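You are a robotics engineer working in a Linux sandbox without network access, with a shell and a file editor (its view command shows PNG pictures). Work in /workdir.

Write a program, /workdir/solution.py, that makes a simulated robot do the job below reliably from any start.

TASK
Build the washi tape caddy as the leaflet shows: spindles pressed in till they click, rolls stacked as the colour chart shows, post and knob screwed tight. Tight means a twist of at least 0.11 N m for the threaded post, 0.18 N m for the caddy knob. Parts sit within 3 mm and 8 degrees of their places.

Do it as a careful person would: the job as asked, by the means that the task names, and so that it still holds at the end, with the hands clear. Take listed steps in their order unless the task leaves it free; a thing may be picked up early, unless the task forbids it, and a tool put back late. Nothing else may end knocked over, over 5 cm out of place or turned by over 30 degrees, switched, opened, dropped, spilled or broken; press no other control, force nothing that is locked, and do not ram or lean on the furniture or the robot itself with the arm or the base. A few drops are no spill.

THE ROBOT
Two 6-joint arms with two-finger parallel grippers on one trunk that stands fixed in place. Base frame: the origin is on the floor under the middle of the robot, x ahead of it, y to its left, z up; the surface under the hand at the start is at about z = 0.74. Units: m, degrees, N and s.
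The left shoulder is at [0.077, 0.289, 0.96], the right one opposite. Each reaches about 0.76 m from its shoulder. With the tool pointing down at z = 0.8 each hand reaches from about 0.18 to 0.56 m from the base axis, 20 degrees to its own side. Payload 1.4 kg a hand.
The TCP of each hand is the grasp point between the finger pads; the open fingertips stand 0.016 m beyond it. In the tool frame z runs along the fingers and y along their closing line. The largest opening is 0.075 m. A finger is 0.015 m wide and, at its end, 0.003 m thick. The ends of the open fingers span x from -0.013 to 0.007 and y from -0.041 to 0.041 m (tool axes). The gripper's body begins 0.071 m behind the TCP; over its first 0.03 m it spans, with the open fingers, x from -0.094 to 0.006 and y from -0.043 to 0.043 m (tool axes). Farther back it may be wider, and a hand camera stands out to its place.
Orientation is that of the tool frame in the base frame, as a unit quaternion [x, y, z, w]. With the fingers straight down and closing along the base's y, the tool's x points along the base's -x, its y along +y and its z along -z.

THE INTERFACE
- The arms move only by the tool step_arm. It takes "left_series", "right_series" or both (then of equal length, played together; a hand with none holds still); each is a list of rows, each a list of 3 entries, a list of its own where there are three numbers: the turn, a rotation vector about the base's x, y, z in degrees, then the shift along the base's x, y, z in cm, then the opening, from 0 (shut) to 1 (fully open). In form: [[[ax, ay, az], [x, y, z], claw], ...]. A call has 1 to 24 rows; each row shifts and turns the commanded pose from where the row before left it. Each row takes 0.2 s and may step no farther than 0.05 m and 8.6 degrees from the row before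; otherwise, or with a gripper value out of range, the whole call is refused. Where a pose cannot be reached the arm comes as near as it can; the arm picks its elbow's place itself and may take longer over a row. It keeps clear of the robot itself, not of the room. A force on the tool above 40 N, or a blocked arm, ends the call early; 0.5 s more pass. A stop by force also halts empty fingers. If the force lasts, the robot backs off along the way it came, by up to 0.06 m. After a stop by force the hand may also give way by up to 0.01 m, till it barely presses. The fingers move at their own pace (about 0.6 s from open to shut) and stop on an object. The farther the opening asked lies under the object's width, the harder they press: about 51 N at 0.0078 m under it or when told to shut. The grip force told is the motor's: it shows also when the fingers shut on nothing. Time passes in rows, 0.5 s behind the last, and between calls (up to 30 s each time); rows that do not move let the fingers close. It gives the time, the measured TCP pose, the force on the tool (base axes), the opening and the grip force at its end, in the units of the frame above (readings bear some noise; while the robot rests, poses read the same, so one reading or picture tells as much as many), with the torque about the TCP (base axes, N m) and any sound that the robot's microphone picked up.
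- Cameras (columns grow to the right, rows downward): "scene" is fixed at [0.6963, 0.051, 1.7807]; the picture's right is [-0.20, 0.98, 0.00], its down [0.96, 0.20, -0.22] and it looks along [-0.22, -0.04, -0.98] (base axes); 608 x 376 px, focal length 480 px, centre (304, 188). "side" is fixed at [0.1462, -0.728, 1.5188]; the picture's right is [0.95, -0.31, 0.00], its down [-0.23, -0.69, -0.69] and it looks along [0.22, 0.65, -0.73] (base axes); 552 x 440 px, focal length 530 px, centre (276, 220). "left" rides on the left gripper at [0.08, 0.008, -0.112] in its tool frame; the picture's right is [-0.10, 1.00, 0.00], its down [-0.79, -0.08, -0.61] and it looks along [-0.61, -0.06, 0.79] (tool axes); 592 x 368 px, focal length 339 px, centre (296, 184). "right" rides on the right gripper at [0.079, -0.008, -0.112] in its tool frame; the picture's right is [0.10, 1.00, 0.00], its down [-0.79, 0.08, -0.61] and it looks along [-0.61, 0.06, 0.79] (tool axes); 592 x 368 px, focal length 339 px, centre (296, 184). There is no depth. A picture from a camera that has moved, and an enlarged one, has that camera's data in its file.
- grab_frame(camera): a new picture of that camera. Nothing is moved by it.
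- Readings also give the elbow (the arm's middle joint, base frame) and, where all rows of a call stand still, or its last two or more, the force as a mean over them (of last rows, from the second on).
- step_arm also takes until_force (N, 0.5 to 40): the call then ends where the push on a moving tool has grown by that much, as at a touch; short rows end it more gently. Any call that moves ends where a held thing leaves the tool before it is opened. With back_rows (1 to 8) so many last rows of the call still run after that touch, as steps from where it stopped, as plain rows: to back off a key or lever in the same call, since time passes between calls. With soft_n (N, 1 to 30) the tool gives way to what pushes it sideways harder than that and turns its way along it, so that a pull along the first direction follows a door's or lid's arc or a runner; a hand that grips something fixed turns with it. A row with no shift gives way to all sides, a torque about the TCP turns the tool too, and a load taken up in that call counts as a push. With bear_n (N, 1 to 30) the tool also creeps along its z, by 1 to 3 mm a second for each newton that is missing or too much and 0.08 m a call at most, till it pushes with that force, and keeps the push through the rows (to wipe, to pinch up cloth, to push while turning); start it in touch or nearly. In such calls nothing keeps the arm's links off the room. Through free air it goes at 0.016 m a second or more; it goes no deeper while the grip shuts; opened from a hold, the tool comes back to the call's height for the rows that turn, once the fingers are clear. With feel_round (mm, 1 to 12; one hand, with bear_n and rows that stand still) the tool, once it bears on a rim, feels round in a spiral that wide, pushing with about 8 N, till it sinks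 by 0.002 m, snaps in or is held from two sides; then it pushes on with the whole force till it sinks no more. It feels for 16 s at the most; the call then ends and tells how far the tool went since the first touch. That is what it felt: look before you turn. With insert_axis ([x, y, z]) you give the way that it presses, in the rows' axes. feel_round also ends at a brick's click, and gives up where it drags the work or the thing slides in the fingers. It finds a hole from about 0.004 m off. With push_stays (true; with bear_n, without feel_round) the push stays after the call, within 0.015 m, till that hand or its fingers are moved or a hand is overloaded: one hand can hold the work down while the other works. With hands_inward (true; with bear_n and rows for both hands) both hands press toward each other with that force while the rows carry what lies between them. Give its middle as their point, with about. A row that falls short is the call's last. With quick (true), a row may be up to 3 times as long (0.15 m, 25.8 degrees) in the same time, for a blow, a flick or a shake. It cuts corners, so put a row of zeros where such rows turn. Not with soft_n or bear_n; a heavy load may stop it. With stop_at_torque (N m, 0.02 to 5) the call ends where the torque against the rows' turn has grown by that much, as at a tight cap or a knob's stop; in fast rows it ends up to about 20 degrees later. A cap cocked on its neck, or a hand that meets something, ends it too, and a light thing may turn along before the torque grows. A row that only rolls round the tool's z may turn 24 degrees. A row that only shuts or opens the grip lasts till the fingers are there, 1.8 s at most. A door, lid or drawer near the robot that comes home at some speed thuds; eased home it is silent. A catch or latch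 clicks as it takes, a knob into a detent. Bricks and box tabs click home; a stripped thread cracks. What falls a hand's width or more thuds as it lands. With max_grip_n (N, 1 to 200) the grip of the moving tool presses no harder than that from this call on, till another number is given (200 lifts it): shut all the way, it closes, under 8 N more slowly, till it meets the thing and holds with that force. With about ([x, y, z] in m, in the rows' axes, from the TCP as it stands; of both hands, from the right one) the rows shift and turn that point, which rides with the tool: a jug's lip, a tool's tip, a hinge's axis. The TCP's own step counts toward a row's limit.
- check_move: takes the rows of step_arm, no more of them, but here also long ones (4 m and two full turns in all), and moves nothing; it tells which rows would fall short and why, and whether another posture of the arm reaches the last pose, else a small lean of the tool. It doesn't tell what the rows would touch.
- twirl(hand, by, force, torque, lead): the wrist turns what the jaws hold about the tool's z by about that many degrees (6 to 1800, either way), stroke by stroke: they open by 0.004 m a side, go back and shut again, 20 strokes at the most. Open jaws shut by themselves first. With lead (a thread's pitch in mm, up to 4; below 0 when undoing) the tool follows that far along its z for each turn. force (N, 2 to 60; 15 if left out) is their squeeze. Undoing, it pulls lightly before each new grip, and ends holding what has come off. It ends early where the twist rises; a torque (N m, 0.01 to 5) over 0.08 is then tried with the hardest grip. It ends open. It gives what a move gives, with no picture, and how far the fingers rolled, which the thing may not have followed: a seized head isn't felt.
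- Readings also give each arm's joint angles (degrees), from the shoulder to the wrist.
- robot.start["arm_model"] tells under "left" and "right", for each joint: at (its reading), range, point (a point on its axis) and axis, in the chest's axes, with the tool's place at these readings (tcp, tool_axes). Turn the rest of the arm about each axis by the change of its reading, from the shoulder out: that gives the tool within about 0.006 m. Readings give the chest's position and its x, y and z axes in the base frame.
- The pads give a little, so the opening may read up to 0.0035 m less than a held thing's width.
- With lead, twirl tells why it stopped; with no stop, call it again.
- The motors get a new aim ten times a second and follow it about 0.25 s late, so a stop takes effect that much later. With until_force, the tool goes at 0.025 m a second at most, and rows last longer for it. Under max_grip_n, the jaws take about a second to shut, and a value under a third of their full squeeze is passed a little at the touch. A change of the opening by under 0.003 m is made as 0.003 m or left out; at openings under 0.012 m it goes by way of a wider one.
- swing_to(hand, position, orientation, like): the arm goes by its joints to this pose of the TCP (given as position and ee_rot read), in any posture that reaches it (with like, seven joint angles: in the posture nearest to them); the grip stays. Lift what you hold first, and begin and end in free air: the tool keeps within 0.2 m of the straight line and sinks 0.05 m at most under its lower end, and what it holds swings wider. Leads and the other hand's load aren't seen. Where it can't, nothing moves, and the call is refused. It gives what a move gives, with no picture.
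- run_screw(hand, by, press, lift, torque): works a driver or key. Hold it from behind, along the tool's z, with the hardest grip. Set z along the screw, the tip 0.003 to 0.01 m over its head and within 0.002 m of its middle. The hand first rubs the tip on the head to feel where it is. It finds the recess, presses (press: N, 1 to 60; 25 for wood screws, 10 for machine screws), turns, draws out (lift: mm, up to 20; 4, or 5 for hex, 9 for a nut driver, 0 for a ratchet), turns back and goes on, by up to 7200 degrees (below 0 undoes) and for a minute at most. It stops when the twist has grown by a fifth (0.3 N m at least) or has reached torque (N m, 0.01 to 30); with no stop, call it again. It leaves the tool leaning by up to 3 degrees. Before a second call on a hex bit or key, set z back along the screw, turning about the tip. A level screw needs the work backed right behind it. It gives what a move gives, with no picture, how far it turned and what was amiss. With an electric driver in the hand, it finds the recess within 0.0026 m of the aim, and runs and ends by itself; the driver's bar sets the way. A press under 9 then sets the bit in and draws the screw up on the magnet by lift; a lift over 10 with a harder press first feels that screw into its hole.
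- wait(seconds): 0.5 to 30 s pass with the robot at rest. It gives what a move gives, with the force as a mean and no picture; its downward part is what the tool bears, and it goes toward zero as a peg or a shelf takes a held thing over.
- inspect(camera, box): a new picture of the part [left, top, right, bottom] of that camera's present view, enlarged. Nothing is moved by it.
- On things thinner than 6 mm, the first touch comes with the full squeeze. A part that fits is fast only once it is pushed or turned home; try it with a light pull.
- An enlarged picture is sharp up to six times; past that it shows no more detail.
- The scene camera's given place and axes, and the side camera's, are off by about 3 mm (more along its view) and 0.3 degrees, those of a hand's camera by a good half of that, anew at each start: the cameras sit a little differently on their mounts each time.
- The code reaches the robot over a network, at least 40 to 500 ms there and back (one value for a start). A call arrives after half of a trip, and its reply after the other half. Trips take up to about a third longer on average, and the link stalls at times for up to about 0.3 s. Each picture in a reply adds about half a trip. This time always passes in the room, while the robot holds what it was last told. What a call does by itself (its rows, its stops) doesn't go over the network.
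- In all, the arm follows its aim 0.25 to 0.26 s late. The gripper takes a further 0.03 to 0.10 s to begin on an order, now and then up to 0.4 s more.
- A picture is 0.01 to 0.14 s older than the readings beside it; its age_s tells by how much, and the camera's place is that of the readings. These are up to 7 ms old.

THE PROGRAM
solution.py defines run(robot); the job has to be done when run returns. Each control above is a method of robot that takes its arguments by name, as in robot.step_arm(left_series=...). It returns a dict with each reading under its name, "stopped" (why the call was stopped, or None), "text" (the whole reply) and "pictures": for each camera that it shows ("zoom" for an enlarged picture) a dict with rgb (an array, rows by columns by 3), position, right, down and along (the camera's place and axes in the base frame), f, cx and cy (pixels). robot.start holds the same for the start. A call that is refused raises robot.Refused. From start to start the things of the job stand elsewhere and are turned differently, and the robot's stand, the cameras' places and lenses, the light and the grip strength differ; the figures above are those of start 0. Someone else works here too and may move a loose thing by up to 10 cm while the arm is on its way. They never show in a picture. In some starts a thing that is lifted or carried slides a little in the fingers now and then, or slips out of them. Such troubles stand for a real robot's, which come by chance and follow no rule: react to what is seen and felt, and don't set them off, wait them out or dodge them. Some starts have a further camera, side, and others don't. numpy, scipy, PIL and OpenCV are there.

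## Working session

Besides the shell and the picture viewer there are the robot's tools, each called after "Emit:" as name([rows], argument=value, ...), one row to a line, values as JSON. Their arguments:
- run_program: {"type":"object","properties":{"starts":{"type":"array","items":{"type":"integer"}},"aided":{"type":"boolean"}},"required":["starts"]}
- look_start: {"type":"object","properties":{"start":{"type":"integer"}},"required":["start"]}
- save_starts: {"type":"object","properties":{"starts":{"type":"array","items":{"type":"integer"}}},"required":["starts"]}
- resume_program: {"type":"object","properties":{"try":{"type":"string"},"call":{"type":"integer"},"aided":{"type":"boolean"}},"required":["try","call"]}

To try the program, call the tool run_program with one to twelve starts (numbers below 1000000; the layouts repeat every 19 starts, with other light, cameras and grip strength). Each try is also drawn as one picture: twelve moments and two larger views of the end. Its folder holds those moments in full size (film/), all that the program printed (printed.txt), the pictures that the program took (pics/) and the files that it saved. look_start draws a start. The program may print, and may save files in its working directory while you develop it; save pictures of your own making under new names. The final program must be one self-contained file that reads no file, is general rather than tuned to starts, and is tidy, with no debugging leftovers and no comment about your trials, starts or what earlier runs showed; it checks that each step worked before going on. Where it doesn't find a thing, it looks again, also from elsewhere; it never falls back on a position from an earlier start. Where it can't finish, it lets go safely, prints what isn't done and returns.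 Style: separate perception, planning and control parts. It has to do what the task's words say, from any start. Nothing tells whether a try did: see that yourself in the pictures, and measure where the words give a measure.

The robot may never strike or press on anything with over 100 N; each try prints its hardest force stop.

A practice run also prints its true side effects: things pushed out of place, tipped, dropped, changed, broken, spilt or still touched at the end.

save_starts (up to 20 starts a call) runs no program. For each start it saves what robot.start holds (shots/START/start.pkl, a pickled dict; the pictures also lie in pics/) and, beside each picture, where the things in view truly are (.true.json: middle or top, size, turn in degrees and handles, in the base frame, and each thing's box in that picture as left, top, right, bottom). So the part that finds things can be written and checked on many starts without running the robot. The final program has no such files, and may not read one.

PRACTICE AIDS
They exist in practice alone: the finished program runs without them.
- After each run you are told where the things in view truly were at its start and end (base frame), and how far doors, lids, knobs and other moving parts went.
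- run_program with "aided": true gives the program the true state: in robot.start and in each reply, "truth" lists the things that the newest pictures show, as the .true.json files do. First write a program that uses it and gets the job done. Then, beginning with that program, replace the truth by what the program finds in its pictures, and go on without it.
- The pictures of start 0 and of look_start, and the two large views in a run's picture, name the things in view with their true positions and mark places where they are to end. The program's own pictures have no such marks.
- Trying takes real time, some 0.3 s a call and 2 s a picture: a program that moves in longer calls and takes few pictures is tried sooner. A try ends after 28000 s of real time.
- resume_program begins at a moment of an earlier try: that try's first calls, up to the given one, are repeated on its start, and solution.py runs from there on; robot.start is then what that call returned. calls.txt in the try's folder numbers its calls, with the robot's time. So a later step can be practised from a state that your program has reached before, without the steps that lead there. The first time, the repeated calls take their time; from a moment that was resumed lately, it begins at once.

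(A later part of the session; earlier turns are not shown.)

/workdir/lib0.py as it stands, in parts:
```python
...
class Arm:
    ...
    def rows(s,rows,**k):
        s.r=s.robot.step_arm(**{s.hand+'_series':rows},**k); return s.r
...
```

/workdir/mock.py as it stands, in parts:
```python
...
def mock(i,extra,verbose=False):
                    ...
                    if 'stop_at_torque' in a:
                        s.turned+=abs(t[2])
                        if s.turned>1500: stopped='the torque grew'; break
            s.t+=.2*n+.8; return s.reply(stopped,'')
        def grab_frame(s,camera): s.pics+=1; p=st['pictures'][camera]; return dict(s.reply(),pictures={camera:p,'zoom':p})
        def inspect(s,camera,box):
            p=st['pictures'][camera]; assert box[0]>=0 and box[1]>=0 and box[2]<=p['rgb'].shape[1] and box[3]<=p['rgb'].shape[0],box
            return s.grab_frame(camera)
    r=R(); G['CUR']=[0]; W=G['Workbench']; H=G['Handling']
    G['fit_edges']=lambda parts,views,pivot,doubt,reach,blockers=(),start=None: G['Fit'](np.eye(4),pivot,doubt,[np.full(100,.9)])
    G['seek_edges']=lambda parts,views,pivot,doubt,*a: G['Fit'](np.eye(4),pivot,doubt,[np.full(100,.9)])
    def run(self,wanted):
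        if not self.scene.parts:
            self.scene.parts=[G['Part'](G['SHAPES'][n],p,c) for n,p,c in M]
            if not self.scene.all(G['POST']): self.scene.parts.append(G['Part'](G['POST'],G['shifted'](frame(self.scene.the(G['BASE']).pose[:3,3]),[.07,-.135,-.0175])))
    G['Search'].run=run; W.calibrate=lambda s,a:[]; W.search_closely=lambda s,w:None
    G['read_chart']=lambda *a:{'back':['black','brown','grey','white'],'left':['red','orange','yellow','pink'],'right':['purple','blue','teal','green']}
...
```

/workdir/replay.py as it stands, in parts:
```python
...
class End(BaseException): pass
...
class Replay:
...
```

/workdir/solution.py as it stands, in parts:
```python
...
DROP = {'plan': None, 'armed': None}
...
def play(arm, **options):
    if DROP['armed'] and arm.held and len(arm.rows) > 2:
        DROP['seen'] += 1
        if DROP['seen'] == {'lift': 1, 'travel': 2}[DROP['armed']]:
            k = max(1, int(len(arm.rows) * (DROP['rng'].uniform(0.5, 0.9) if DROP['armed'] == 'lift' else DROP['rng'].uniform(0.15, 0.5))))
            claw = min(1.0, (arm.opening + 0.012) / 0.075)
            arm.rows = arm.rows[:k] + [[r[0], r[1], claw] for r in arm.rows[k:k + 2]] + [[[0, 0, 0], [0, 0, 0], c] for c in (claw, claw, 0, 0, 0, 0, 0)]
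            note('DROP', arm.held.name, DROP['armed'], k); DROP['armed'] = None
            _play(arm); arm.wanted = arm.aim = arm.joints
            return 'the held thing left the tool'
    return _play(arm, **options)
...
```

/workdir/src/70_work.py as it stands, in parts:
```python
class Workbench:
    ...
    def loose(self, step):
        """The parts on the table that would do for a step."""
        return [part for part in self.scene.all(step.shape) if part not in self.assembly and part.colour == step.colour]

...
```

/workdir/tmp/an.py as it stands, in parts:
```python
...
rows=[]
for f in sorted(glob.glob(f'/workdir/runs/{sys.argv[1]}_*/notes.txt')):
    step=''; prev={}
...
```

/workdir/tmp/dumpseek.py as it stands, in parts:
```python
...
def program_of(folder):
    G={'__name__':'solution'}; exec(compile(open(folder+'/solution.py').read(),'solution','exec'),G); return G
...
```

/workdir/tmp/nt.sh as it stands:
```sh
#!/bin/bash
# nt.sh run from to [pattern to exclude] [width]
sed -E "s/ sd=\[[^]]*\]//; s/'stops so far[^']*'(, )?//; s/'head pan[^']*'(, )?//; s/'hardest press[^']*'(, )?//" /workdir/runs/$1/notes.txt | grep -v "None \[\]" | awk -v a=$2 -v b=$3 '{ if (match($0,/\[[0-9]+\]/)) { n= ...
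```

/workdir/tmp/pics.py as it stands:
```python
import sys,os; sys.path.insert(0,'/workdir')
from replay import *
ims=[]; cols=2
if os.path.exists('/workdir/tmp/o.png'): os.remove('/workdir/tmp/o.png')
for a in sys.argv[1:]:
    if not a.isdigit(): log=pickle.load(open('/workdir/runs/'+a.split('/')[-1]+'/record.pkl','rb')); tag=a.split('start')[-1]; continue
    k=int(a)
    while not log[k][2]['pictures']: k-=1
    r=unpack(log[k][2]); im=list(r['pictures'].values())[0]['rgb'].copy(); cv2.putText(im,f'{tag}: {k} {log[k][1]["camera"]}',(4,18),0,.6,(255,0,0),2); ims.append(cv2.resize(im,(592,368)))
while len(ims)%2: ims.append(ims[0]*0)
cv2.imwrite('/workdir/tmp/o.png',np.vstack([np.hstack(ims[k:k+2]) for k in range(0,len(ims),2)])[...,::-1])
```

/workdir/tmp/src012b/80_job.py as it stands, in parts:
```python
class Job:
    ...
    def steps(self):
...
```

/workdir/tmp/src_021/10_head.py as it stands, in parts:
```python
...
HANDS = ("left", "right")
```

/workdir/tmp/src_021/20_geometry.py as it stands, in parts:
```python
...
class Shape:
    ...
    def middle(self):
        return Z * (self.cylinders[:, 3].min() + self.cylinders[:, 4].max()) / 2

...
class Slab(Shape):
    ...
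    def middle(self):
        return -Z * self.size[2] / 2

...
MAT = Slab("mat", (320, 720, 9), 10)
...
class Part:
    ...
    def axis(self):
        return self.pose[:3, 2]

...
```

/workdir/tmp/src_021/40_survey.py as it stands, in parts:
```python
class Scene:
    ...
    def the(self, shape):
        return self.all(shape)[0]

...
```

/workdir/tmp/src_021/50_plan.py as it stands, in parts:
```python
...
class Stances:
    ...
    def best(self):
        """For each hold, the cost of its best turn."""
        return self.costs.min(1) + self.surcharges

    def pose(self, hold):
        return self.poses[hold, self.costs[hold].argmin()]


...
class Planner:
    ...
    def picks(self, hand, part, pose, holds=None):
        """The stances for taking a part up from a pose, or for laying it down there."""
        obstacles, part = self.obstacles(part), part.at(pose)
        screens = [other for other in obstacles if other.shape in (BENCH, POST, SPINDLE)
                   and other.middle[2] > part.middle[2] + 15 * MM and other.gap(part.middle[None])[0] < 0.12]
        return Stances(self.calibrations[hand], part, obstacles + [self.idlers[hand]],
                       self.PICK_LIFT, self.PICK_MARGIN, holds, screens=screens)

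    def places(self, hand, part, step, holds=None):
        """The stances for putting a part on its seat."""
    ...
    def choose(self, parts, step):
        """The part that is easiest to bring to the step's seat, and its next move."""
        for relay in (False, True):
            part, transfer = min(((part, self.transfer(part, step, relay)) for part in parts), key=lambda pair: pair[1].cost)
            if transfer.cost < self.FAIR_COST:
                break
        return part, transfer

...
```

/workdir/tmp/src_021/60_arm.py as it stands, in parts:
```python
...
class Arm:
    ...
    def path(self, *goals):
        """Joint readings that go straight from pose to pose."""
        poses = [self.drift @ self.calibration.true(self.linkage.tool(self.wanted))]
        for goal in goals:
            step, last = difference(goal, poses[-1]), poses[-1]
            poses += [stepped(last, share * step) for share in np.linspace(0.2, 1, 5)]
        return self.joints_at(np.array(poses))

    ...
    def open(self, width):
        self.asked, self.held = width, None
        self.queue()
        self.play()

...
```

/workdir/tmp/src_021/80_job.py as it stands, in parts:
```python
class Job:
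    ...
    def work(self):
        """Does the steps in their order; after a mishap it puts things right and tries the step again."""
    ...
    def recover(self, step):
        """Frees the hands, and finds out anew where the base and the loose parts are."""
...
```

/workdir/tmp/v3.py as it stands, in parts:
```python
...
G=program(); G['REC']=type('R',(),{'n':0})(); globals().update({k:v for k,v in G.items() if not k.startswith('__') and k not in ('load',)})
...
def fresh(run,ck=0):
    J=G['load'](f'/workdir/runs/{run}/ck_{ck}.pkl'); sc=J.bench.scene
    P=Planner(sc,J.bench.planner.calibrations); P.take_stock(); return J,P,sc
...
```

Emit:
run_program(starts=[57,58,60,61,63,64,65,94])

```text
start 57: the program ran to its end; ended at 1556 s after 722 calls; force stops 0; side effects: none; picture: runs/023_start57/film.png
truly, at the start (base frame, m): black washi roll middle [0.438, 0.281, 0.756], turned 133.0 degrees; brown washi roll middle [0.303, -0.13, 0.747], turned -72.0 degrees; grey washi roll middle [0.496, -0.311, 0.756], turned -29.0 degrees; white washi roll middle [0.477, -0.445, 0.752], turned 140.0 degrees; red washi roll middle [0.293, 0.229, 0.747], turned -82.0 degrees; orange washi roll middle [0.419, 0.069, 0.756], turned -58.0 degrees; yellow washi roll middle [0.564, 0.243, 0.756], turned -114.0 degrees; pink washi roll middle [0.549, -0.189, 0.756], turned 125.0 degrees; purple washi roll middle [0.395, -0.348, 0.756], turned -98.0 degrees; blue washi roll middle [0.391, -0.416, 0.756], turned 116.0 degrees; teal washi roll middle [0.304, -0.038, 0.747], turned -8.0 degrees; green washi roll middle [0.295, 0.15, 0.747], turned 109.0 degrees; three-armed plate middle [0.589, -0.32, 0.761], turned -90.0 degrees; threaded post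 middle [0.61, -0.205, 0.79], turned 90.0 degrees; spindle middle [0.505, 0.318, 0.751], turned 95.0 degrees; spindle middle [0.492, 0.038, 0.761], turned -104.0 degrees
truly, at the end (base frame, m): black washi roll middle [0.612, -0.063, 0.774], turned -32.0 degrees; brown washi roll middle [0.614, -0.063, 0.789], turned -163.0 degrees; grey washi roll middle [0.613, -0.064, 0.804], turned -4.0 degrees; white washi roll middle [0.611, -0.062, 0.819], turned -102.0 degrees; red washi roll middle [0.54, -0.033, 0.774], turned -176.0 degrees; orange washi roll middle [0.542, -0.032, 0.789], turned -31.0 degrees; yellow washi roll middle [0.542, -0.033, 0.804], turned -147.0 degrees; pink washi roll middle [0.542, -0.033, 0.819], turned 116.0 degrees; purple washi roll middle [0.551, -0.109, 0.774], turned -38.0 degrees; blue washi roll middle [0.551, -0.109, 0.789], turned -157.0 degrees; teal washi roll middle [0.551, -0.109, 0.804], turned -32.0 degrees; green washi roll middle [0.551, -0.109, 0.819], turned 76.0 degrees; three-armed plate middle [0.579, -0.067, 0.837], turned -83.0 degrees; threaded post middle [0.568, -0.069, 0.808], turned 118.0 degrees; spindle middle [0.612, -0.064, 0.799], turned 15.0 degrees; spindle middle [0.55, -0.11, 0.799], turned 158.0 degrees
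drops {'post': 'lift', 'yellow roll': 'travel', 'plate': 'lift', 'knob': 'lift'}
post: the post has slipped out
yellow roll: the yellow roll has slipped out
plate: the plate has slipped out
knob: the knob has slipped out
The caddy is built.
t 1555.8 exceptions 0
calls 722 cpu 250

start 58: the program ran to its end; ended at 1779 s after 762 calls; force stops 0; side effects: none; picture: runs/023_start58/film.png
truly, at the start (base frame, m): black washi roll middle [0.415, 0.384, 0.756], turned -114.0 degrees; brown washi roll middle [0.247, -0.1, 0.747], turned 161.0 degrees; grey washi roll middle [0.429, -0.189, 0.756], turned -3.0 degrees; white washi roll middle [0.396, -0.31, 0.756], turned -56.0 degrees; red washi roll middle [0.459, 0.148, 0.756], turned -107.0 degrees; orange washi roll middle [0.38, 0.257, 0.756], turned -53.0 degrees; yellow washi roll middle [0.326, 0.321, 0.756], turned 99.0 degrees; pink washi roll middle [0.253, -0.201, 0.747], turned -5.0 degrees; purple washi roll middle [0.373, -0.104, 0.756], turned -96.0 degrees; blue washi roll middle [0.242, -0.29, 0.747], turned 40.0 degrees; teal washi roll middle [0.493, 0.264, 0.756], turned 128.0 degrees; green washi roll middle [0.313, 0.16, 0.756], turned -137.0 degrees; three-armed plate middle [0.539, -0.22, 0.761], turned -90.0 degrees; threaded post middle [0.56, -0.105, 0.79], turned 90.0 degrees; spindle middle [0.495, 0.316, 0.76], turned -87.0 degrees; spindle middle [0.315, 0.248, 0.76], turned -60.0 degrees
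truly, at the end (base frame, m): black washi roll middle [0.533, 0.032, 0.774], turned -134.0 degrees; brown washi roll middle [0.532, 0.03, 0.789], turned -118.0 degrees; grey washi roll middle [0.533, 0.03, 0.804], turned 127.0 degrees; white washi roll middle [0.532, 0.03, 0.819], turned 38.0 degrees; red washi roll middle [0.465, 0.069, 0.774], turned -106.0 degrees; orange washi roll middle [0.465, 0.068, 0.789], turned 70.0 degrees; yellow washi roll middle [0.465, 0.068, 0.804], turned -130.0 degrees; pink washi roll middle [0.465, 0.068, 0.819], turned -22.0 degrees; purple washi roll middle [0.467, -0.007, 0.774], turned -143.0 degrees; blue washi roll middle [0.467, -0.008, 0.789], turned -109.0 degrees; teal washi roll middle [0.466, -0.01, 0.804], turned 79.0 degrees; green washi roll middle [0.467, -0.009, 0.819], turned 53.0 degrees; three-armed plate middle [0.499, 0.031, 0.837], turned -89.0 degrees; threaded post middle [0.487, 0.031, 0.808], turned 111.0 degrees; spindle middle [0.532, 0.032, 0.799], turned 45.0 degrees; spindle middle [0.465, -0.008, 0.799], turned -159.0 degrees
drops {'left spindle': 'travel', 'yellow roll': 'lift', 'green roll': 'lift', 'plate': 'lift', 'knob': 'lift'}
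left spindle: the spindle has slipped out
yellow roll: the yellow roll has slipped out
green roll: the green roll has slipped out
plate: the plate has slipped out
knob: the knob has slipped out
The caddy is built.
t 1778.9 exceptions 0
calls 762 cpu 248

start 60: the program ran to its end; ended at 1884 s after 913 calls; force stops 0; side effects: none; picture: runs/023_start60/film.png
truly, at the start (base frame, m): black washi roll middle [0.411, 0.182, 0.756], turned 148.0 degrees; brown washi roll middle [0.44, 0.074, 0.756], turned 99.0 degrees; grey washi roll middle [0.306, -0.442, 0.747], turned -55.0 degrees; white washi roll middle [0.5, -0.441, 0.753], turned -166.0 degrees; red washi roll middle [0.339, 0.068, 0.753], turned 77.0 degrees; orange washi roll middle [0.338, 0.139, 0.753], turned 171.0 degrees; yellow washi roll middle [0.538, 0.225, 0.756], turned 179.0 degrees; pink washi roll middle [0.29, -0.271, 0.747], turned 89.0 degrees; purple washi roll middle [0.29, -0.169, 0.747], turned 57.0 degrees; blue washi roll middle [0.289, -0.051, 0.747], turned 59.0 degrees; teal washi roll middle [0.553, 0.088, 0.756], turned -85.0 degrees; green washi roll middle [0.291, 0.226, 0.747], turned 87.0 degrees; three-armed plate middle [0.589, -0.32, 0.761], turned -90.0 degrees; threaded post middle [0.61, -0.205, 0.79], turned 90.0 degrees; spindle middle [0.444, 0.273, 0.76], turned -6.0 degrees; spindle middle [0.501, 0.128, 0.76], turned -115.0 degrees
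truly, at the end (base frame, m): black washi roll middle [0.585, -0.064, 0.774], turned 99.0 degrees; brown washi roll middle [0.585, -0.065, 0.789], turned 90.0 degrees; grey washi roll middle [0.585, -0.063, 0.804], turned 24.0 degrees; white washi roll middle [0.585, -0.063, 0.819], turned -53.0 degrees; red washi roll middle [0.518, -0.027, 0.774], turned -144.0 degrees; orange washi roll middle [0.516, -0.027, 0.789], turned 1.0 degrees; yellow washi roll middle [0.517, -0.027, 0.804], turned 162.0 degrees; pink washi roll middle [0.515, -0.027, 0.819], turned 21.0 degrees; purple washi roll middle [0.518, -0.105, 0.774], turned -113.0 degrees; blue washi roll middle [0.517, -0.105, 0.789], turned -120.0 degrees; teal washi roll middle [0.52, -0.104, 0.804], turned -31.0 degrees; green washi roll middle [0.518, -0.105, 0.819], turned 37.0 degrees; three-armed plate middle [0.552, -0.065, 0.837], turned -89.0 degrees; threaded post middle [0.54, -0.065, 0.808], turned 111.0 degrees; spindle middle [0.585, -0.064, 0.799], turned 134.0 degrees; spindle middle [0.517, -0.026, 0.799], turned 46.0 degrees
drops {'post': 'lift', 'right spindle': 'lift', 'yellow roll': 'lift', 'grey roll': 'travel', 'plate': 'lift', 'knob': 'travel'}
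post: the post has slipped out
right spindle: the spindle has slipped out
grey roll: the grey roll has slipped out
yellow roll: the yellow roll has slipped out
plate: the plate has slipped out
knob: the knob has slipped out
knob: the knob is not where it was
knob: the knob is not where it was
knob: the knob is not found
knob: the knob is not where it was
knob: the knob is not where it was
knob: the knob is not found
knob: the knob is not where it was
knob: the knob is not where it was
Stopped: the knob has failed 9 times.
Not done: knob.
t 1884.1 exceptions 0
calls 913 cpu 329

start 61: the program ran to its end; ended at 1672 s after 863 calls; force stops 0; side effects: none; picture: runs/023_start61/film.png
truly, at the start (base frame, m): black washi roll middle [0.45, 0.403, 0.753], turned 90.0 degrees; brown washi roll middle [0.415, -0.105, 0.756], turned 137.0 degrees; grey washi roll middle [0.252, -0.282, 0.747], turned 82.0 degrees; white washi roll middle [0.473, -0.312, 0.756], turned -11.0 degrees; red washi roll middle [0.234, 0.324, 0.747], turned 111.0 degrees; orange washi roll middle [0.404, 0.261, 0.756], turned 108.0 degrees; yellow washi roll middle [0.312, 0.399, 0.754], turned -125.0 degrees; pink washi roll middle [0.339, -0.233, 0.756], turned 44.0 degrees; purple washi roll middle [0.338, -0.157, 0.756], turned -109.0 degrees; blue washi roll middle [0.255, -0.075, 0.747], turned 154.0 degrees; teal washi roll middle [0.238, 0.195, 0.747], turned -125.0 degrees; green washi roll middle [0.235, 0.115, 0.747], turned 168.0 degrees; three-armed plate middle [0.539, -0.22, 0.761], turned -90.0 degrees; threaded post middle [0.56, -0.105, 0.79], turned 90.0 degrees; spindle middle [0.515, 0.354, 0.76], turned 19.0 degrees; spindle middle [0.395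, 0.178, 0.76], turned -84.0 degrees
truly, at the end (base frame, m): black washi roll middle [0.53, 0.036, 0.774], turned -13.0 degrees; brown washi roll middle [0.53, 0.037, 0.789], turned 135.0 degrees; grey washi roll middle [0.531, 0.035, 0.804], turned 19.0 degrees; white washi roll middle [0.529, 0.035, 0.819], turned -15.0 degrees; red washi roll middle [0.467, 0.078, 0.774], turned 108.0 degrees; orange washi roll middle [0.466, 0.077, 0.789], turned -165.0 degrees; pink washi roll middle [0.466, 0.077, 0.819], turned 32.0 degrees; purple washi roll middle [0.461, 0.0, 0.774], turned 169.0 degrees; blue washi roll middle [0.463, 0.0, 0.789], turned 0.0 degrees; teal washi roll middle [0.463, 0.0, 0.804], turned 172.0 degrees; green washi roll middle [0.462, -0.001, 0.819], turned -125.0 degrees; three-armed plate middle [0.497, 0.037, 0.837], turned -93.0 degrees; threaded post middle [0.485, 0.038, 0.808], turned 111.0 degrees; spindle middle [0.461, 0.0, 0.799], turned -142.0 degrees; spindle middle [0.53, 0.036, 0.799], turned -139.0 degrees; spindle middle [0.465, 0.078, 0.799], turned 31.0 degrees
drops {'post': 'travel', 'back spindle': 'travel', 'grey roll': 'lift', 'plate': 'lift'}
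post: the post has slipped out
post: no hand can get at the post
back spindle: the spindle has slipped out
grey roll: the grey roll has slipped out
plate: the plate has slipped out
The caddy is built.
t 1672.2 exceptions 0
calls 863 cpu 333

start 63: the program ran to its end; ended at 1596 s after 827 calls; force stops 0; side effects: none; picture: runs/023_start63/film.png
truly, at the start (base frame, m): black washi roll middle [0.615, 0.277, 0.756], turned -50.0 degrees; brown washi roll middle [0.305, -0.25, 0.747], turned 29.0 degrees; grey washi roll middle [0.456, -0.218, 0.756], turned 7.0 degrees; white washi roll middle [0.498, -0.39, 0.756], turned -157.0 degrees; red washi roll middle [0.409, 0.064, 0.756], turned 9.0 degrees; orange washi roll middle [0.293, 0.05, 0.747], turned 66.0 degrees; yellow washi roll middle [0.535, 0.211, 0.756], turned 130.0 degrees; pink washi roll middle [0.356, -0.184, 0.756], turned 90.0 degrees; purple washi roll middle [0.442, -0.278, 0.756], turned 83.0 degrees; blue washi roll middle [0.388, -0.4, 0.756], turned 77.0 degrees; teal washi roll middle [0.312, 0.165, 0.747], turned 84.0 degrees; green washi roll middle [0.514, 0.042, 0.756], turned 154.0 degrees; three-armed plate middle [0.589, -0.32, 0.761], turned -90.0 degrees; threaded post middle [0.61, -0.205, 0.79], turned 90.0 degrees; spindle middle [0.502, 0.274, 0.76], turned -158.0 degrees; spindle middle [0.571, 0.111, 0.76], turned 2.0 degrees
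truly, at the end (base frame, m): black washi roll middle [0.583, -0.066, 0.774], turned -2.0 degrees; brown washi roll middle [0.584, -0.064, 0.789], turned 97.0 degrees; grey washi roll middle [0.584, -0.065, 0.804], turned 95.0 degrees; white washi roll middle [0.584, -0.066, 0.819], turned 123.0 degrees; red washi roll middle [0.518, -0.024, 0.774], turned -53.0 degrees; orange washi roll middle [0.519, -0.024, 0.789], turned -115.0 degrees; yellow washi roll middle [0.518, -0.023, 0.804], turned 168.0 degrees; pink washi roll middle [0.519, -0.023, 0.819], turned 128.0 degrees; purple washi roll middle [0.516, -0.1, 0.774], turned 60.0 degrees; blue washi roll middle [0.517, -0.102, 0.789], turned 45.0 degrees; teal washi roll middle [0.516, -0.101, 0.804], turned 112.0 degrees; green washi roll middle [0.517, -0.101, 0.819], turned -96.0 degrees; three-armed plate middle [0.533, -0.053, 0.837], turned 29.0 degrees; threaded post middle [0.538, -0.064, 0.808], turned 109.0 degrees; spindle middle [0.583, -0.064, 0.799], turned 98.0 degrees; spindle middle [0.515, -0.102, 0.799], turned -94.0 degrees
drops {'post': 'lift', 'blue roll': 'travel', 'red roll': 'lift', 'plate': 'lift', 'knob': 'lift'}
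post: the post has slipped out
red roll: the red roll has slipped out
red roll: the red roll is not where it was
blue roll: the blue roll has slipped out
plate: the plate has slipped out
knob: the knob has slipped out
The caddy is built.
t 1595.9 exceptions 0
calls 827 cpu 308

start 64: the program ran to its end; ended at 1899 s after 859 calls; force stops 0; side effects: none; picture: runs/023_start64/film.png
truly, at the start (base frame, m): black washi roll middle [0.551, 0.43, 0.756], turned -37.0 degrees; brown washi roll middle [0.338, -0.266, 0.753], turned -9.0 degrees; grey washi roll middle [0.292, -0.203, 0.747], turned 107.0 degrees; white washi roll middle [0.468, -0.269, 0.756], turned 101.0 degrees; red washi roll middle [0.532, 0.324, 0.756], turned 170.0 degrees; orange washi roll middle [0.298, 0.034, 0.747], turned -67.0 degrees; yellow washi roll middle [0.391, 0.408, 0.756], turned 174.0 degrees; pink washi roll middle [0.46, -0.048, 0.756], turned 119.0 degrees; purple washi roll middle [0.46, -0.172, 0.756], turned -89.0 degrees; blue washi roll middle [0.38, -0.169, 0.756], turned -8.0 degrees; teal washi roll middle [0.297, 0.146, 0.747], turned -132.0 degrees; green washi roll middle [0.301, 0.374, 0.747], turned 19.0 degrees; three-armed plate middle [0.589, -0.17, 0.761], turned -90.0 degrees; threaded post middle [0.61, -0.055, 0.79], turned 90.0 degrees; spindle middle [0.617, 0.42, 0.76], turned -136.0 degrees; spindle middle [0.309, 0.279, 0.751], turned -33.0 degrees
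truly, at the end (base frame, m): black washi roll middle [0.602, 0.06, 0.774], turned -104.0 degrees; brown washi roll middle [0.602, 0.06, 0.789], turned 33.0 degrees; grey washi roll middle [0.602, 0.06, 0.804], turned 162.0 degrees; white washi roll middle [0.602, 0.061, 0.819], turned 156.0 degrees; red washi roll middle [0.532, 0.093, 0.774], turned 125.0 degrees; orange washi roll middle [0.531, 0.092, 0.789], turned -31.0 degrees; yellow washi roll middle [0.531, 0.093, 0.804], turned 150.0 degrees; pink washi roll middle [0.531, 0.091, 0.819], turned 114.0 degrees; purple washi roll middle [0.54, 0.016, 0.774], turned -53.0 degrees; blue washi roll middle [0.538, 0.017, 0.789], turned 26.0 degrees; teal washi roll middle [0.538, 0.017, 0.804], turned -116.0 degrees; green washi roll middle [0.537, 0.015, 0.819], turned -52.0 degrees; three-armed plate middle [0.568, 0.058, 0.837], turned -85.0 degrees; threaded post middle [0.557, 0.056, 0.808], turned 84.0 degrees; spindle middle [0.53, 0.093, 0.799], turned -5.0 degrees; spindle middle [0.601, 0.061, 0.799], turned 118.0 degrees
drops {'post': 'lift', 'left spindle': 'travel', 'green roll': 'travel', 'plate': 'lift', 'knob': 'travel'}
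post: the post has slipped out
left spindle: the spindle has slipped out
green roll: the green roll has slipped out
plate: the plate has slipped out
knob: the knob has slipped out
knob: the knob is not where it was
knob: the knob is not found
knob: the knob is not where it was
knob: the knob is not found
knob: the knob is not seen in the hand
knob: the knob is not seen in the hand
knob: the knob is not where it was
knob: the knob is not where it was
Stopped: the knob has failed 9 times.
Not done: knob.
t 1898.7 exceptions 0
calls 859 cpu 293

start 65: the program ran to its end; ended at 827 s after 456 calls; force stops 0; side effects: none; picture: runs/023_start65/film.png
truly, at the start (base frame, m): black washi roll middle [0.665, 0.294, 0.755], turned -124.0 degrees; brown washi roll middle [0.535, -0.198, 0.756], turned 149.0 degrees; grey washi roll middle [0.358, -0.277, 0.747], turned 175.0 degrees; white washi roll middle [0.484, -0.427, 0.756], turned -7.0 degrees; red washi roll middle [0.587, 0.064, 0.756], turned -165.0 degrees; orange washi roll middle [0.363, -0.035, 0.747], turned 7.0 degrees; yellow washi roll middle [0.488, 0.282, 0.756], turned -24.0 degrees; pink washi roll middle [0.362, -0.124, 0.747], turned 134.0 degrees; purple washi roll middle [0.467, -0.222, 0.756], turned -159.0 degrees; blue washi roll middle [0.386, -0.35, 0.753], turned -99.0 degrees; teal washi roll middle [0.507, 0.049, 0.756], turned 149.0 degrees; green washi roll middle [0.344, 0.042, 0.747], turned -49.0 degrees; three-armed plate middle [0.639, -0.32, 0.761], turned -90.0 degrees; threaded post middle [0.66, -0.205, 0.79], turned 90.0 degrees; spindle middle [0.547, 0.223, 0.76], turned -2.0 degrees; spindle middle [0.571, 0.16, 0.76], turned -133.0 degrees
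truly, at the end (base frame, m): black washi roll middle [0.665, 0.295, 0.755], turned -123.0 degrees; brown washi roll middle [0.535, -0.198, 0.756], turned 149.0 degrees; grey washi roll middle [0.358, -0.277, 0.747], turned 175.0 degrees; white washi roll middle [0.484, -0.427, 0.756], turned -7.0 degrees; red washi roll middle [0.588, 0.064, 0.756], turned -165.0 degrees; orange washi roll middle [0.363, -0.035, 0.747], turned 7.0 degrees; yellow washi roll middle [0.488, 0.282, 0.756], turned -24.0 degrees; pink washi roll middle [0.362, -0.124, 0.747], turned 134.0 degrees; purple washi roll middle [0.467, -0.222, 0.756], turned -159.0 degrees; blue washi roll middle [0.386, -0.35, 0.753], turned -99.0 degrees; teal washi roll middle [0.507, 0.049, 0.756], turned 149.0 degrees; green washi roll middle [0.344, 0.042, 0.747], turned -49.0 degrees; three-armed plate middle [0.64, -0.32, 0.761], turned -90.0 degrees; threaded post middle [0.595, -0.068, 0.808], turned 105.0 degrees; spindle middle [0.571, -0.03, 0.799], turned 71.0 degrees; spindle middle [0.64, -0.066, 0.799], turned -119.0 degrees
drops {'post': 'travel', 'back spindle': 'travel', 'blue roll': 'travel', 'knob': 'travel'}
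post: the post has slipped out
back spindle: the spindle has slipped out
black roll: the black roll is not where it was
black roll: no hand can get at the black roll
black roll: no hand can get at the black roll
black roll: no hand can get at the black roll
black roll: no hand can get at the black roll
black roll: no hand can get at the black roll
black roll: no hand can get at the black roll
black roll: no hand can get at the black roll
black roll: no hand can get at the black roll
Stopped: the black roll has failed 9 times.
Not done: black roll, brown roll, grey roll, white roll, red roll, orange roll, yellow roll, pink roll, purple roll, blue roll, teal roll, green roll, plate, knob.
t None exceptions 0
calls 456 cpu 235

start 94: the program ran to its end; ended at 1589 s after 688 calls; force stops 0; side effects: none; picture: runs/023_start94/film.png
truly, at the start (base frame, m): black washi roll middle [0.26, 0.278, 0.756], turned 107.0 degrees; brown washi roll middle [0.423, -0.198, 0.756], turned -159.0 degrees; grey washi roll middle [0.26, -0.44, 0.753], turned 30.0 degrees; white washi roll middle [0.399, -0.378, 0.756], turned 76.0 degrees; orange washi roll middle [0.431, 0.134, 0.756], turned 135.0 degrees; yellow washi roll middle [0.436, 0.234, 0.756], turned -67.0 degrees; pink washi roll middle [0.333, -0.182, 0.756], turned -114.0 degrees; purple washi roll middle [0.217, -0.259, 0.747], turned -124.0 degrees; blue washi roll middle [0.321, -0.261, 0.756], turned 100.0 degrees; green washi roll middle [0.31, 0.063, 0.756], turned 3.0 degrees; three-armed plate middle [0.489, -0.32, 0.761], turned -90.0 degrees; threaded post middle [0.51, -0.205, 0.79], turned 90.0 degrees; spindle middle [0.355, 0.275, 0.76], turned -115.0 degrees; spindle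 middle [0.452, 0.066, 0.76], turned -80.0 degrees; spindle middle [0.362, 0.067, 0.76], turned 62.0 degrees; caddy knob middle [0.191, -0.062, 0.757], turned -75.0 degrees
truly, at the end (base frame, m): black washi roll middle [0.485, -0.071, 0.774], turned 64.0 degrees; brown washi roll middle [0.486, -0.072, 0.789], turned 161.0 degrees; grey washi roll middle [0.26, -0.44, 0.753], turned 31.0 degrees; white washi roll middle [0.399, -0.378, 0.756], turned 76.0 degrees; red washi roll middle [0.202, 0.089, 0.747], turned -7.0 degrees; orange washi roll middle [0.431, 0.134, 0.756], turned 135.0 degrees; yellow washi roll middle [0.436, 0.234, 0.756], turned -67.0 degrees; pink washi roll middle [0.333, -0.182, 0.756], turned -114.0 degrees; purple washi roll middle [0.217, -0.259, 0.747], turned -124.0 degrees; blue washi roll middle [0.321, -0.261, 0.756], turned 100.0 degrees; teal washi roll middle [0.201, 0.189, 0.747], turned 45.0 degrees; green washi roll middle [0.31, 0.063, 0.756], turned 3.0 degrees; three-armed plate middle [0.489, -0.32, 0.761], turned -90.0 degrees; threaded post middle [0.44, -0.072, 0.808], turned 114.0 degrees; spindle middle [0.417, -0.033, 0.799], turned 14.0 degrees; spindle middle [0.485, -0.072, 0.799], turned -122.0 degrees
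drops {'post': 'travel', 'left spindle': 'lift', 'yellow roll': 'lift', 'black roll': 'lift', 'plate': 'lift'}
post: the post has slipped out
left spindle: the spindle has slipped out
black roll: the black roll has slipped out
black roll: the black roll is not where it was
black roll: the black roll is not where it was
black roll: the black roll is not where it was
black roll: the black roll is not found
black roll: the black roll is not where it was
black roll: the black roll is not found
grey roll: the grey roll is not where it was
grey roll: the grey roll is not where it was
grey roll: no hand can get at the grey roll
grey roll: no hand can get at the grey roll
grey roll: no hand can get at the grey roll
grey roll: no hand can get at the grey roll
grey roll: no hand can get at the grey roll
grey roll: no hand can get at the grey roll
grey roll: no hand can get at the grey roll
Stopped: the grey roll has failed 9 times.
Not done: grey roll, white roll, red roll, orange roll, yellow roll, pink roll, purple roll, blue roll, teal roll, green roll, plate, knob.
t 1589.4 exceptions 0
calls 688 cpu 342
```

```bash
cd /workdir; tmp/nt.sh 023_start65 0 60 "follow|anchor" 170 | head -20;  tmp/nt.sh 023_start65 300 460 "follow|anchor" 170 | tail -52; cat tmp/v3.py
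```

```text
[14] doubted []
[14] parts 21 {'back': ['black', 'brown', 'grey', 'white'], 'left': ['red', 'orange', 'yellow', 'pink'], 'right': ['purple', 'blue', 'teal', 'green']}
[31] calibration 7 [ 0.49 0.51 0.3 -2.6 -0.79 -2.92] 21
[47] calibration 7 [ 0.36 1. 0.66 -2.13 -0.5 0.98] 21
[332] held sup=0.80/282 d=[-0.26 -0.43 -0.03 -2.31 1.82 -0.23] wide 10.77 10.9 
[334] follow sup=0.83/382 d=[ 0. 0. 0.36 0.14 -0.33 0. ]
[335] anchor left sup=0.55/353 d=[-0.05 -0.29 0.25 -0.63 0.34 -1.01]
[335] held sup=0.79/257 d=[-0.22 -0.2 -0.05 -0.47 0.44 -0.32] wide 10.14 10.18 
[335] peck 0 before [0.06 0.02 0.07 1.9 1.75 0.95] after [ 0. 0. 0. -0.31 0.75 -1.58] aside [0. 0.] [-3.0, 1.9, 5.8]
[337] follow sup=0.84/355 d=[ 0. 0. -0.34 -0.1 0.58 0.01]
[338] anchor left sup=0.61/360 d=[-0.17 -0.19 0.87 -1.33 0.16 0.59]
[338] held sup=0.82/232 d=[ 1.3 1.78 -0.07 -0.54 0.5 0.2 ] wide 9.934 10.15 
[338] circled [-0.94 0.5 -8.34] True [3.9, -4.0, -0.6]
[339] press 10 [-0.13 0.21 -0.1 -1.15 1.35 -3.6 ] [-2.1, 1.0, 10.1] [-0.02, -0.12, 0.02]
 [340] None ['heard: snap']
[340] press 15 [ 0.13 0.5 -0.15 -3.25 2.1 -7.53] [-5.2, 5.8, 14.4] [-0.27, -0.46, -0.04]
[341] eased [-0.62 -0.5 -0.16 0.49 0.32 1.06] [5.8, -4.7, -3.5]
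[344] follow sup=0.85/399 d=[ 0. -0. 0.15 -0.16 -0.35 0.01]
[345] anchor left sup=0.61/225 d=[-0.04 1.08 0.36 -0.04 -0.38 0.54]
[345] seated sup=0.84/225 d=[ 0.19 -0.21 -0.05 -0.59 0.09 -4.85] [-0.47 0.19 0.15]
[345] CKPT 4 cpu 143.3
[345] STEP black roll 712.2
[347] pick black roll left 7.508 sup=0.22/137 d=[ 0.18 -0.04 0. -2.37 3.37 2.55]
[347] MISHAP the black roll is not where it was
[347] STEP black roll 719
[353] follow sup=0.79/761 d=[-0. -0. -0.6 -1.79 -1.58 -0. ]
[365] doubted []
[365] MISHAP no hand can get at the black roll
[365] STEP black roll 734.4
[366] follow sup=0.78/761 d=[-0. -0. 0.02 0.06 -0.02 -0. ]
[378] doubted []
[378] MISHAP no hand can get at the black roll
[378] STEP black roll 734.4
[379] follow sup=0.78/761 d=[-0. -0. 0.02 0.03 0.06 -0. ]
[391] doubted []
[391] MISHAP no hand can get at the black roll
[391] STEP black roll 734.4
[392] follow sup=0.78/761 d=[-0. -0. -0.03 -0.04 0.03 -0. ]
[404] doubted []
[404] MISHAP no hand can get at the black roll
[404] STEP black roll 734.4
[405] follow sup=0.79/761 d=[-0. -0. 0.01 0. -0. -0. ]
[417] doubted []
[417] MISHAP no hand can get at the black roll
[417] STEP black roll 734.4
[418] follow sup=0.78/761 d=[-0. -0. -0.04 0.02 0.01 -0. ]
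[430] doubted []
[430] MISHAP no hand can get at the black roll
[430] STEP black roll 734.4
[431] follow sup=0.79/761 d=[-0. -0. 0.04 -0.03 -0.03 -0. ]
[443] doubted []
[443] MISHAP no hand can get at the black roll
[443] STEP black roll 734.4
[444] follow sup=0.78/761 d=[-0. -0. -0.04 -0.01 -0. -0. ]
[456] doubted []
[456] MISHAP no hand can get at the black roll
import sys,time; sys.path.insert(0,'/workdir')
from replay import *
G=program(); G['REC']=type('R',(),{'n':0})(); globals().update({k:v for k,v in G.items() if not k.startswith('__') and k not in ('load',)})
G['note']=lambda *a:None
def fresh(run,ck=0):
    J=G['load'](f'/workdir/runs/{run}/ck_{ck}.pkl'); sc=J.bench.scene
    P=Planner(sc,J.bench.planner.calibrations); P.take_stock(); return J,P,sc
chart={'back':['black','brown','grey','white'],'left':['red','orange','yellow','pink'],'right':['purple','blue','teal','green']}
if __name__=='__main__':
  for run in sys.argv[1:]:
    t=time.time(); J,P,sc=fresh(run); steps=leaflet_steps(chart); b=sc.the(BASE); done=[]; out=[]
    for step in steps:
        ch=[p for p in sc.all(step.shape) if p not in done and p.colour==step.colour]
        if not ch: out.append(f'[{step.name} missing]'); continue
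        for k in range(4):
            p,T=P.choose(ch,step); ch=[p]
            if T.cost>5 or T.stop is not None:
                pk=min(P.picks(h,p,p.pose).best.min() for h in HANDS); pl=min(P.places(h,p,step).best.min() for h in HANDS)
                out.append(f'{step.name} {T.cost:.1f}{"R" if T.stop is not None else ""}({pk:.1f},{pl:.1f})' if T.cost>5 else f'{step.name} R')
            if T.stop is None: break
            p.pose=T.stop
        p.pose=b.pose@step.seat; done.append(p)
    print(run,int(run.split('start')[1])%19,b.pose[:2,3],'; '.join(out),f'{time.time()-t:.0f}s',flush=True)
```

```bash
cd /workdir; cat > tmp/sc.py <<'EOF'
"""sc.py run ck [step names]: the scene at a checkpoint"""
from v3 import *
J,P,sc=fresh(sys.argv[1],sys.argv[2])
for p in sc.parts: print(p.name,p.middle.round(3),p.axis.round(2))
EOF
cd tmp; python sc.py 023_start65 4; python pics.py 023_start65 346 347 353; cd ..; cat src/35_spot.py
```

```text
mat [ 0.56 -0.07  0.74] [0.01 0.01 1.  ]
chart [ 0.46 -0.07  0.75] [0. 0. 1.]
base [ 0.6  -0.07  0.76] [0. 0. 1.]
rack [0.66 0.13 0.76] [0.   0.01 1.  ]
plate [ 0.63 -0.32  0.76] [ 0.01 -0.    1.  ]
purple roll [ 0.47 -0.22  0.76] [-0. -0.  1.]
pink roll [ 0.36 -0.13  0.75] [-0. -0.  1.]
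grey roll [ 0.36 -0.28  0.75] [-0. -0.  1.]
orange roll [ 0.36 -0.04  0.75] [ 0. -0.  1.]
brown roll [ 0.54 -0.2   0.76] [-0. -0.  1.]
green roll [0.34 0.04 0.75] [0. 0. 1.]
white roll [ 0.48 -0.43  0.76] [-0.  0.  1.]
red roll [0.59 0.06 0.76] [0. 0. 1.]
yellow roll [0.49 0.28 0.76] [ 0. -0.  1.]
teal roll [0.51 0.05 0.76] [0. 0. 1.]
blue roll [ 0.39 -0.35  0.75] [-0.23  0.02  0.97]
spindle [ 0.64 -0.07  0.8 ] [ 0. -0.  1.]
knob [ 0.36 -0.23  0.76] [-0. -0.  1.]
spindle [ 0.57 -0.03  0.8 ] [-0. -0.  1.]
post [ 0.6  -0.07  0.81] [ 0. -0.  1.]
spindle [ 0.58 -0.11  0.8 ] [-0. -0.  1.]
black roll [0.67 0.29 0.75] [-0.  0.  1.]
class TopView:
    """Views from one eye laid out on the level of the mat, where a part looks alike wherever it is."""

    LEVEL = TABLE_HEIGHT + MAT_HEIGHT

    def __init__(self, views, region, cell, border):
        self.eye, self.onto_level, self.cell = views[0].eye, views[0].onto_level, cell
        self.low, self.high = np.array(region)
        self.origin = self.low - border
        axes = [np.arange(start, end, cell) for start, end in zip(self.origin, self.high + border)]
        grid = np.stack(np.meshgrid(*axes, [self.LEVEL], indexing="ij"), -1)[:, :, 0].astype(np.float32)
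        self.grid, self.hues = grid, np.zeros(grid.shape[:2] + (2,), np.float32)
        self.field, self.shown = np.zeros(grid.shape[:2], np.complex64), np.zeros(grid.shape[:2], bool)
        for view in views:
            shown = view.shows(grid, 0)
            if shown.any():
                cut = tuple(slice(index.min(), index.max() + 1) for index in np.nonzero(shown))
                scale = view.focal / np.median(view.local(grid[shown])[:, 2])
                tones = view.tones(view.project(grid[cut]), max(0.5 * cell * scale, 0.6))
                tones = cv2.GaussianBlur(tones, (0, 0), 0.8)
                self.field[shown], self.shown[shown] = edge_field(tones, 0.04)[shown[cut]], True
                self.hues[shown] = -np.diff(tones[shown[cut]]) / view.HUE_STRESS

    def blank(self, blockers):
        """Leaves out what lies behind these things."""
        coarse = self.grid[::4, ::4].reshape(-1, 3).astype(float)
        hidden = np.any([blocker.hides(coarse, self.eye) for blocker in blockers], axis=0)
        hidden = cv2.resize(hidden.reshape(self.grid[::4, ::4].shape[:2]).astype(np.uint8), None, fx=4, fy=4)
        self.shown &= hidden[:self.shown.shape[0], :self.shown.shape[1]] == 0
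        self.field *= self.shown

    def paleness(self, mat):
        """How much each cell has the hue of pale wood, judged against the hue of the mat."""
        coarse = (slice(None, None, 4),) * 2
        on_mat = self.shown[coarse] & (mat.gap(self.grid[coarse].reshape(-1, 3)) < MM).reshape(self.shown[coarse].shape)
        neutral = np.median(self.hues[coarse][on_mat if on_mat.sum() > 50 else self.shown[coarse]], axis=0)
        misses = (self.hues - neutral - np.float32([0.10, 0.19])) / np.float32([0.07, 0.15])
        return 1 / (1 + (misses ** 2).sum(2) ** 2)

    def erase(self, parts):
        """Blanks the edges of known parts, so that they are not taken for others."""
        known = np.zeros(self.field.shape, np.uint8)
        for part in parts:
            rows = visible_edges([part], self.eye)
            for stretch in np.linspace(-0.5, 0.5, 5) * part.shape.spacing:
                cells = self.cells(rows[:, :3] + stretch * rows[:, 3:6])
                known[tuple(cells[((cells >= 0) & (cells < known.shape)).all(1)].T)] = 1
        self.field[cv2.dilate(known, np.ones((3, 3), np.uint8)) > 0] = 0

    def cells(self, points):
        return np.round((self.onto_level(points, self.LEVEL)[:, :2] - self.origin) / self.cell).astype(int)

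    def matches(self, parts, patch, likeness=None):
        """The likeliest places for parts that are posed over the origin, as (score, part), best first.

        likeness tells how well each cell's colour suits the parts.
        """
        found = []
        counts = np.maximum(np.round((self.high - self.low) / patch), 1).astype(int)
        size = (self.high - self.low) / counts
        reach = np.ceil(size / self.cell / 2).astype(int) + 1
        for index in np.ndindex(*counts):
            centre = np.round((self.low + size * (np.array(index) + 0.5) - self.origin) / self.cell).astype(int)
            if self.shown[tuple(slice(c - r, c + r) for c, r in zip(centre, reach))].any():
                place = np.r_[self.origin + centre * self.cell, self.LEVEL]
                for part in parts:
                    shift = self.onto_level(place, part.middle[2]) - part.middle
                    found += self.peaks(part.at(shifted(part.pose, shift)), place, reach, likeness)
        return sorted(found, key=lambda match: -match[0])

    def swept(self, layer, points, weights, reach):
        """The weighted sum of a layer under the points, for every shift of them within reach."""
        total = np.zeros(2 * reach + 1, layer.dtype)
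        for (row, column), weight in zip(self.cells(points) - reach, weights.astype(layer.dtype)):
            window = layer[row:row + total.shape[0], column:column + total.shape[1]]
            if window.shape == total.shape:
                total += weight * window
        return total.real / len(points)

    def peaks(self, part, place, reach, likeness):
        rows = thinned(visible_edges([part], self.eye), 90)
        along = unit(self.onto_level(rows[:, :3] + 1e-4 * rows[:, 3:6], self.LEVEL)
                     - self.onto_level(rows[:, :3], self.LEVEL))
        weights = -(along[:, 0] - 1j * along[:, 1]) ** 2
        spots = self.onto_level(rows[:, :3], self.LEVEL)[:, :2]
        spots -= spots.mean(0)
        one_side = spots @ np.linalg.svd(spots, full_matrices=False)[2][1] > 0
        halves = [self.swept(self.field, rows[side, :3], weights[side], reach) for side in (one_side, ~one_side)]
        scores = (halves[0] + halves[1] + 2 * np.minimum(*halves)) / 4
        if likeness is not None:
            face = thinned(part.face, 23)
            scores *= self.swept(likeness, face, np.ones(len(face)), reach)
        tops = np.argwhere((scores == cv2.dilate(scores, np.ones((9, 9)))) & (scores > 0.1))
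        found = []
        for top in sorted(tops, key=lambda top: -scores[tuple(top)])[:6]:
            middle = self.onto_level(place + np.r_[(top - reach) * self.cell, 0], part.middle[2])
            found.append((scores[tuple(top)], part.at(shifted(part.pose, middle - part.middle))))
        return found


def resting_poses(shape, tilt, turns=1, sweep=360, rise=0.0):
    """A shape's poses at a tilt (degrees), on the mat's level, with its middle over the origin."""
    poses = []
    for angle in np.arange(turns) * sweep / turns:
        rotation = turn(Z * angle * DEG) @ turn(Y * tilt * DEG)
        middle, lowest = rotation @ shape.middle, (shape.skin(3 * MM) @ rotation[2]).min()
        poses.append(frame([-middle[0], -middle[1], TopView.LEVEL + rise - lowest], rotation))
    return poses
```

View /workdir/tmp/o.png

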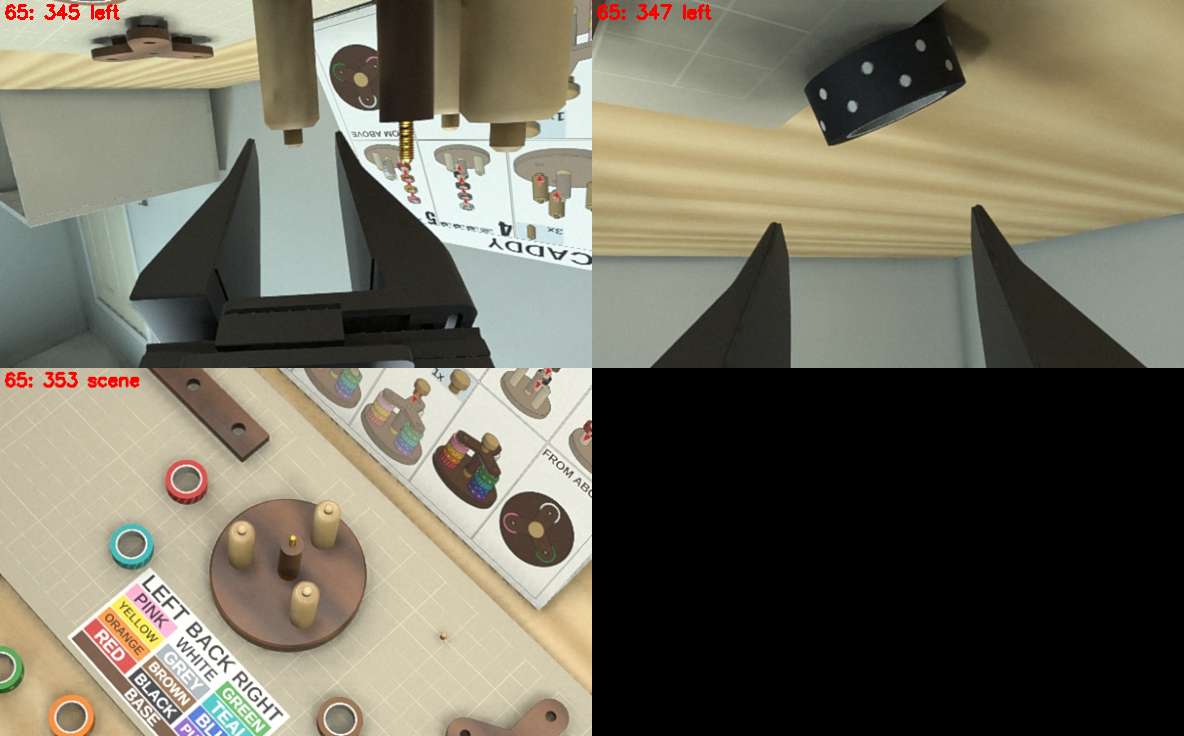

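```bash
cd /workdir; cat > tmp/st.py <<'EOF'
"""st.py run ck n...: replays from a checkpoint and saves the Job at the first choose()/recover() on or after each call n -> tmp/st_RUN_n.pkl"""
import sys; sys.path.insert(0,'/workdir'); sys.path.insert(0,'/workdir/tmp')
from dumpseek import *
run,ck,*ns=sys.argv[1:]; ns=[int(n) for n in ns]
folder='/workdir/runs/'+run; G=program_of(folder); R=Replay(folder); G['REC']=G['Rec'](R); J=G['load'](f'{folder}/ck_{ck}.pkl'); R.k=G['REC'].n
if 'DROP' in G:
    G['DROP']['plan']={}; drops=[int(l[1:l.index(']')]) for l in open(folder+'/notes.txt') if '] DROP ' in l]
    def play(arm,**o):
        if G['REC'].n in drops and arm.held:
            G['_play'](arm) if len(arm.rows)<=24 else (setattr(arm,'rows',arm.rows[:5]),G['_play'](arm)); arm.wanted=arm.aim=arm.joints; return 'the held thing left the tool'
        return G['_play'](arm,**o)
    G['Arm'].play=play
def hook(cls,name):
    inner=getattr(G[cls],name)
    def f(*a,**k):
        if ns and G['REC'].n>=ns[0]:
            G['Pk'](open(f'/workdir/tmp/st_{run}_{ns[0]}.pkl','wb')).dump((G['REC'].n,J)); print('saved',ns.pop(0),'at',G['REC'].n,name)
            if not ns: raise End('done')
        return inner(*a,**k)
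    setattr(G[cls],name,f)
hook('Handling','fetch'); hook('Job','recover')
try: J.work()
except End as e: print(e)
EOF
cat >> tmp/v3.py <<'EOF'
def state(run,n):
    J=G['load'](f'/workdir/tmp/st_{run}_{n}.pkl'); return J,J.bench.planner,J.bench.scene
EOF
cd tmp; python st.py 023_start65 4 365; cat > q1.py <<'EOF'
from v3 import *
J,P,sc=state('023_start65',365); step=J.steps[0]; p=J.bench.loose(step)[0]; print(p.middle.round(3),p.axis.round(2), sc.the(MAT).pose.round(3), MAT.size)
for h in HANDS:
    s=P.picks(h,p,p.pose); print(h,s.best.round(1)); print(P.places(h,p,step).best.round(1))
T=P.choose([p],step)[1]; print(T.cost,T.stop)
EOF
python q1.py
```

```text
black roll: the black roll is not where it was
saved 365 at 365 fetch
done
[0.66 0.29 0.76] [0.32 0.95 0.  ] [[ 1.   -0.    0.01  0.56]
 [ 0.    1.    0.01 -0.07]
 [-0.01 -0.01  1.    0.75]
 [ 0.    0.    0.    1.  ]] [0.32 0.72 0.01]
left [inf inf inf inf inf inf inf inf inf inf inf inf inf inf inf inf inf inf inf inf inf inf inf inf inf inf inf inf inf inf inf inf inf inf inf inf inf inf inf inf inf inf inf inf inf inf]
[ inf  inf  inf  inf  inf  inf  inf  inf  inf  inf  inf  inf  inf  inf  inf  inf  inf  inf  inf  inf  inf  inf 35.5  inf  inf  inf  inf  inf  inf  inf  inf  inf  inf  inf  inf  inf  inf  inf  inf
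  inf  inf  inf  inf  inf  inf  inf]
right [inf inf inf inf inf inf inf inf inf inf inf inf inf inf inf inf inf inf inf inf inf inf inf inf inf inf inf inf inf inf inf inf inf inf inf inf inf inf inf inf inf inf inf inf inf inf]
[inf inf inf inf inf inf inf inf inf inf inf inf inf inf inf inf inf inf inf 4.  2.2 2.9 3.3 inf inf inf inf inf inf inf inf inf inf inf inf inf inf inf inf inf inf inf 3.9 2.  2.9 3.2]
inf None
```

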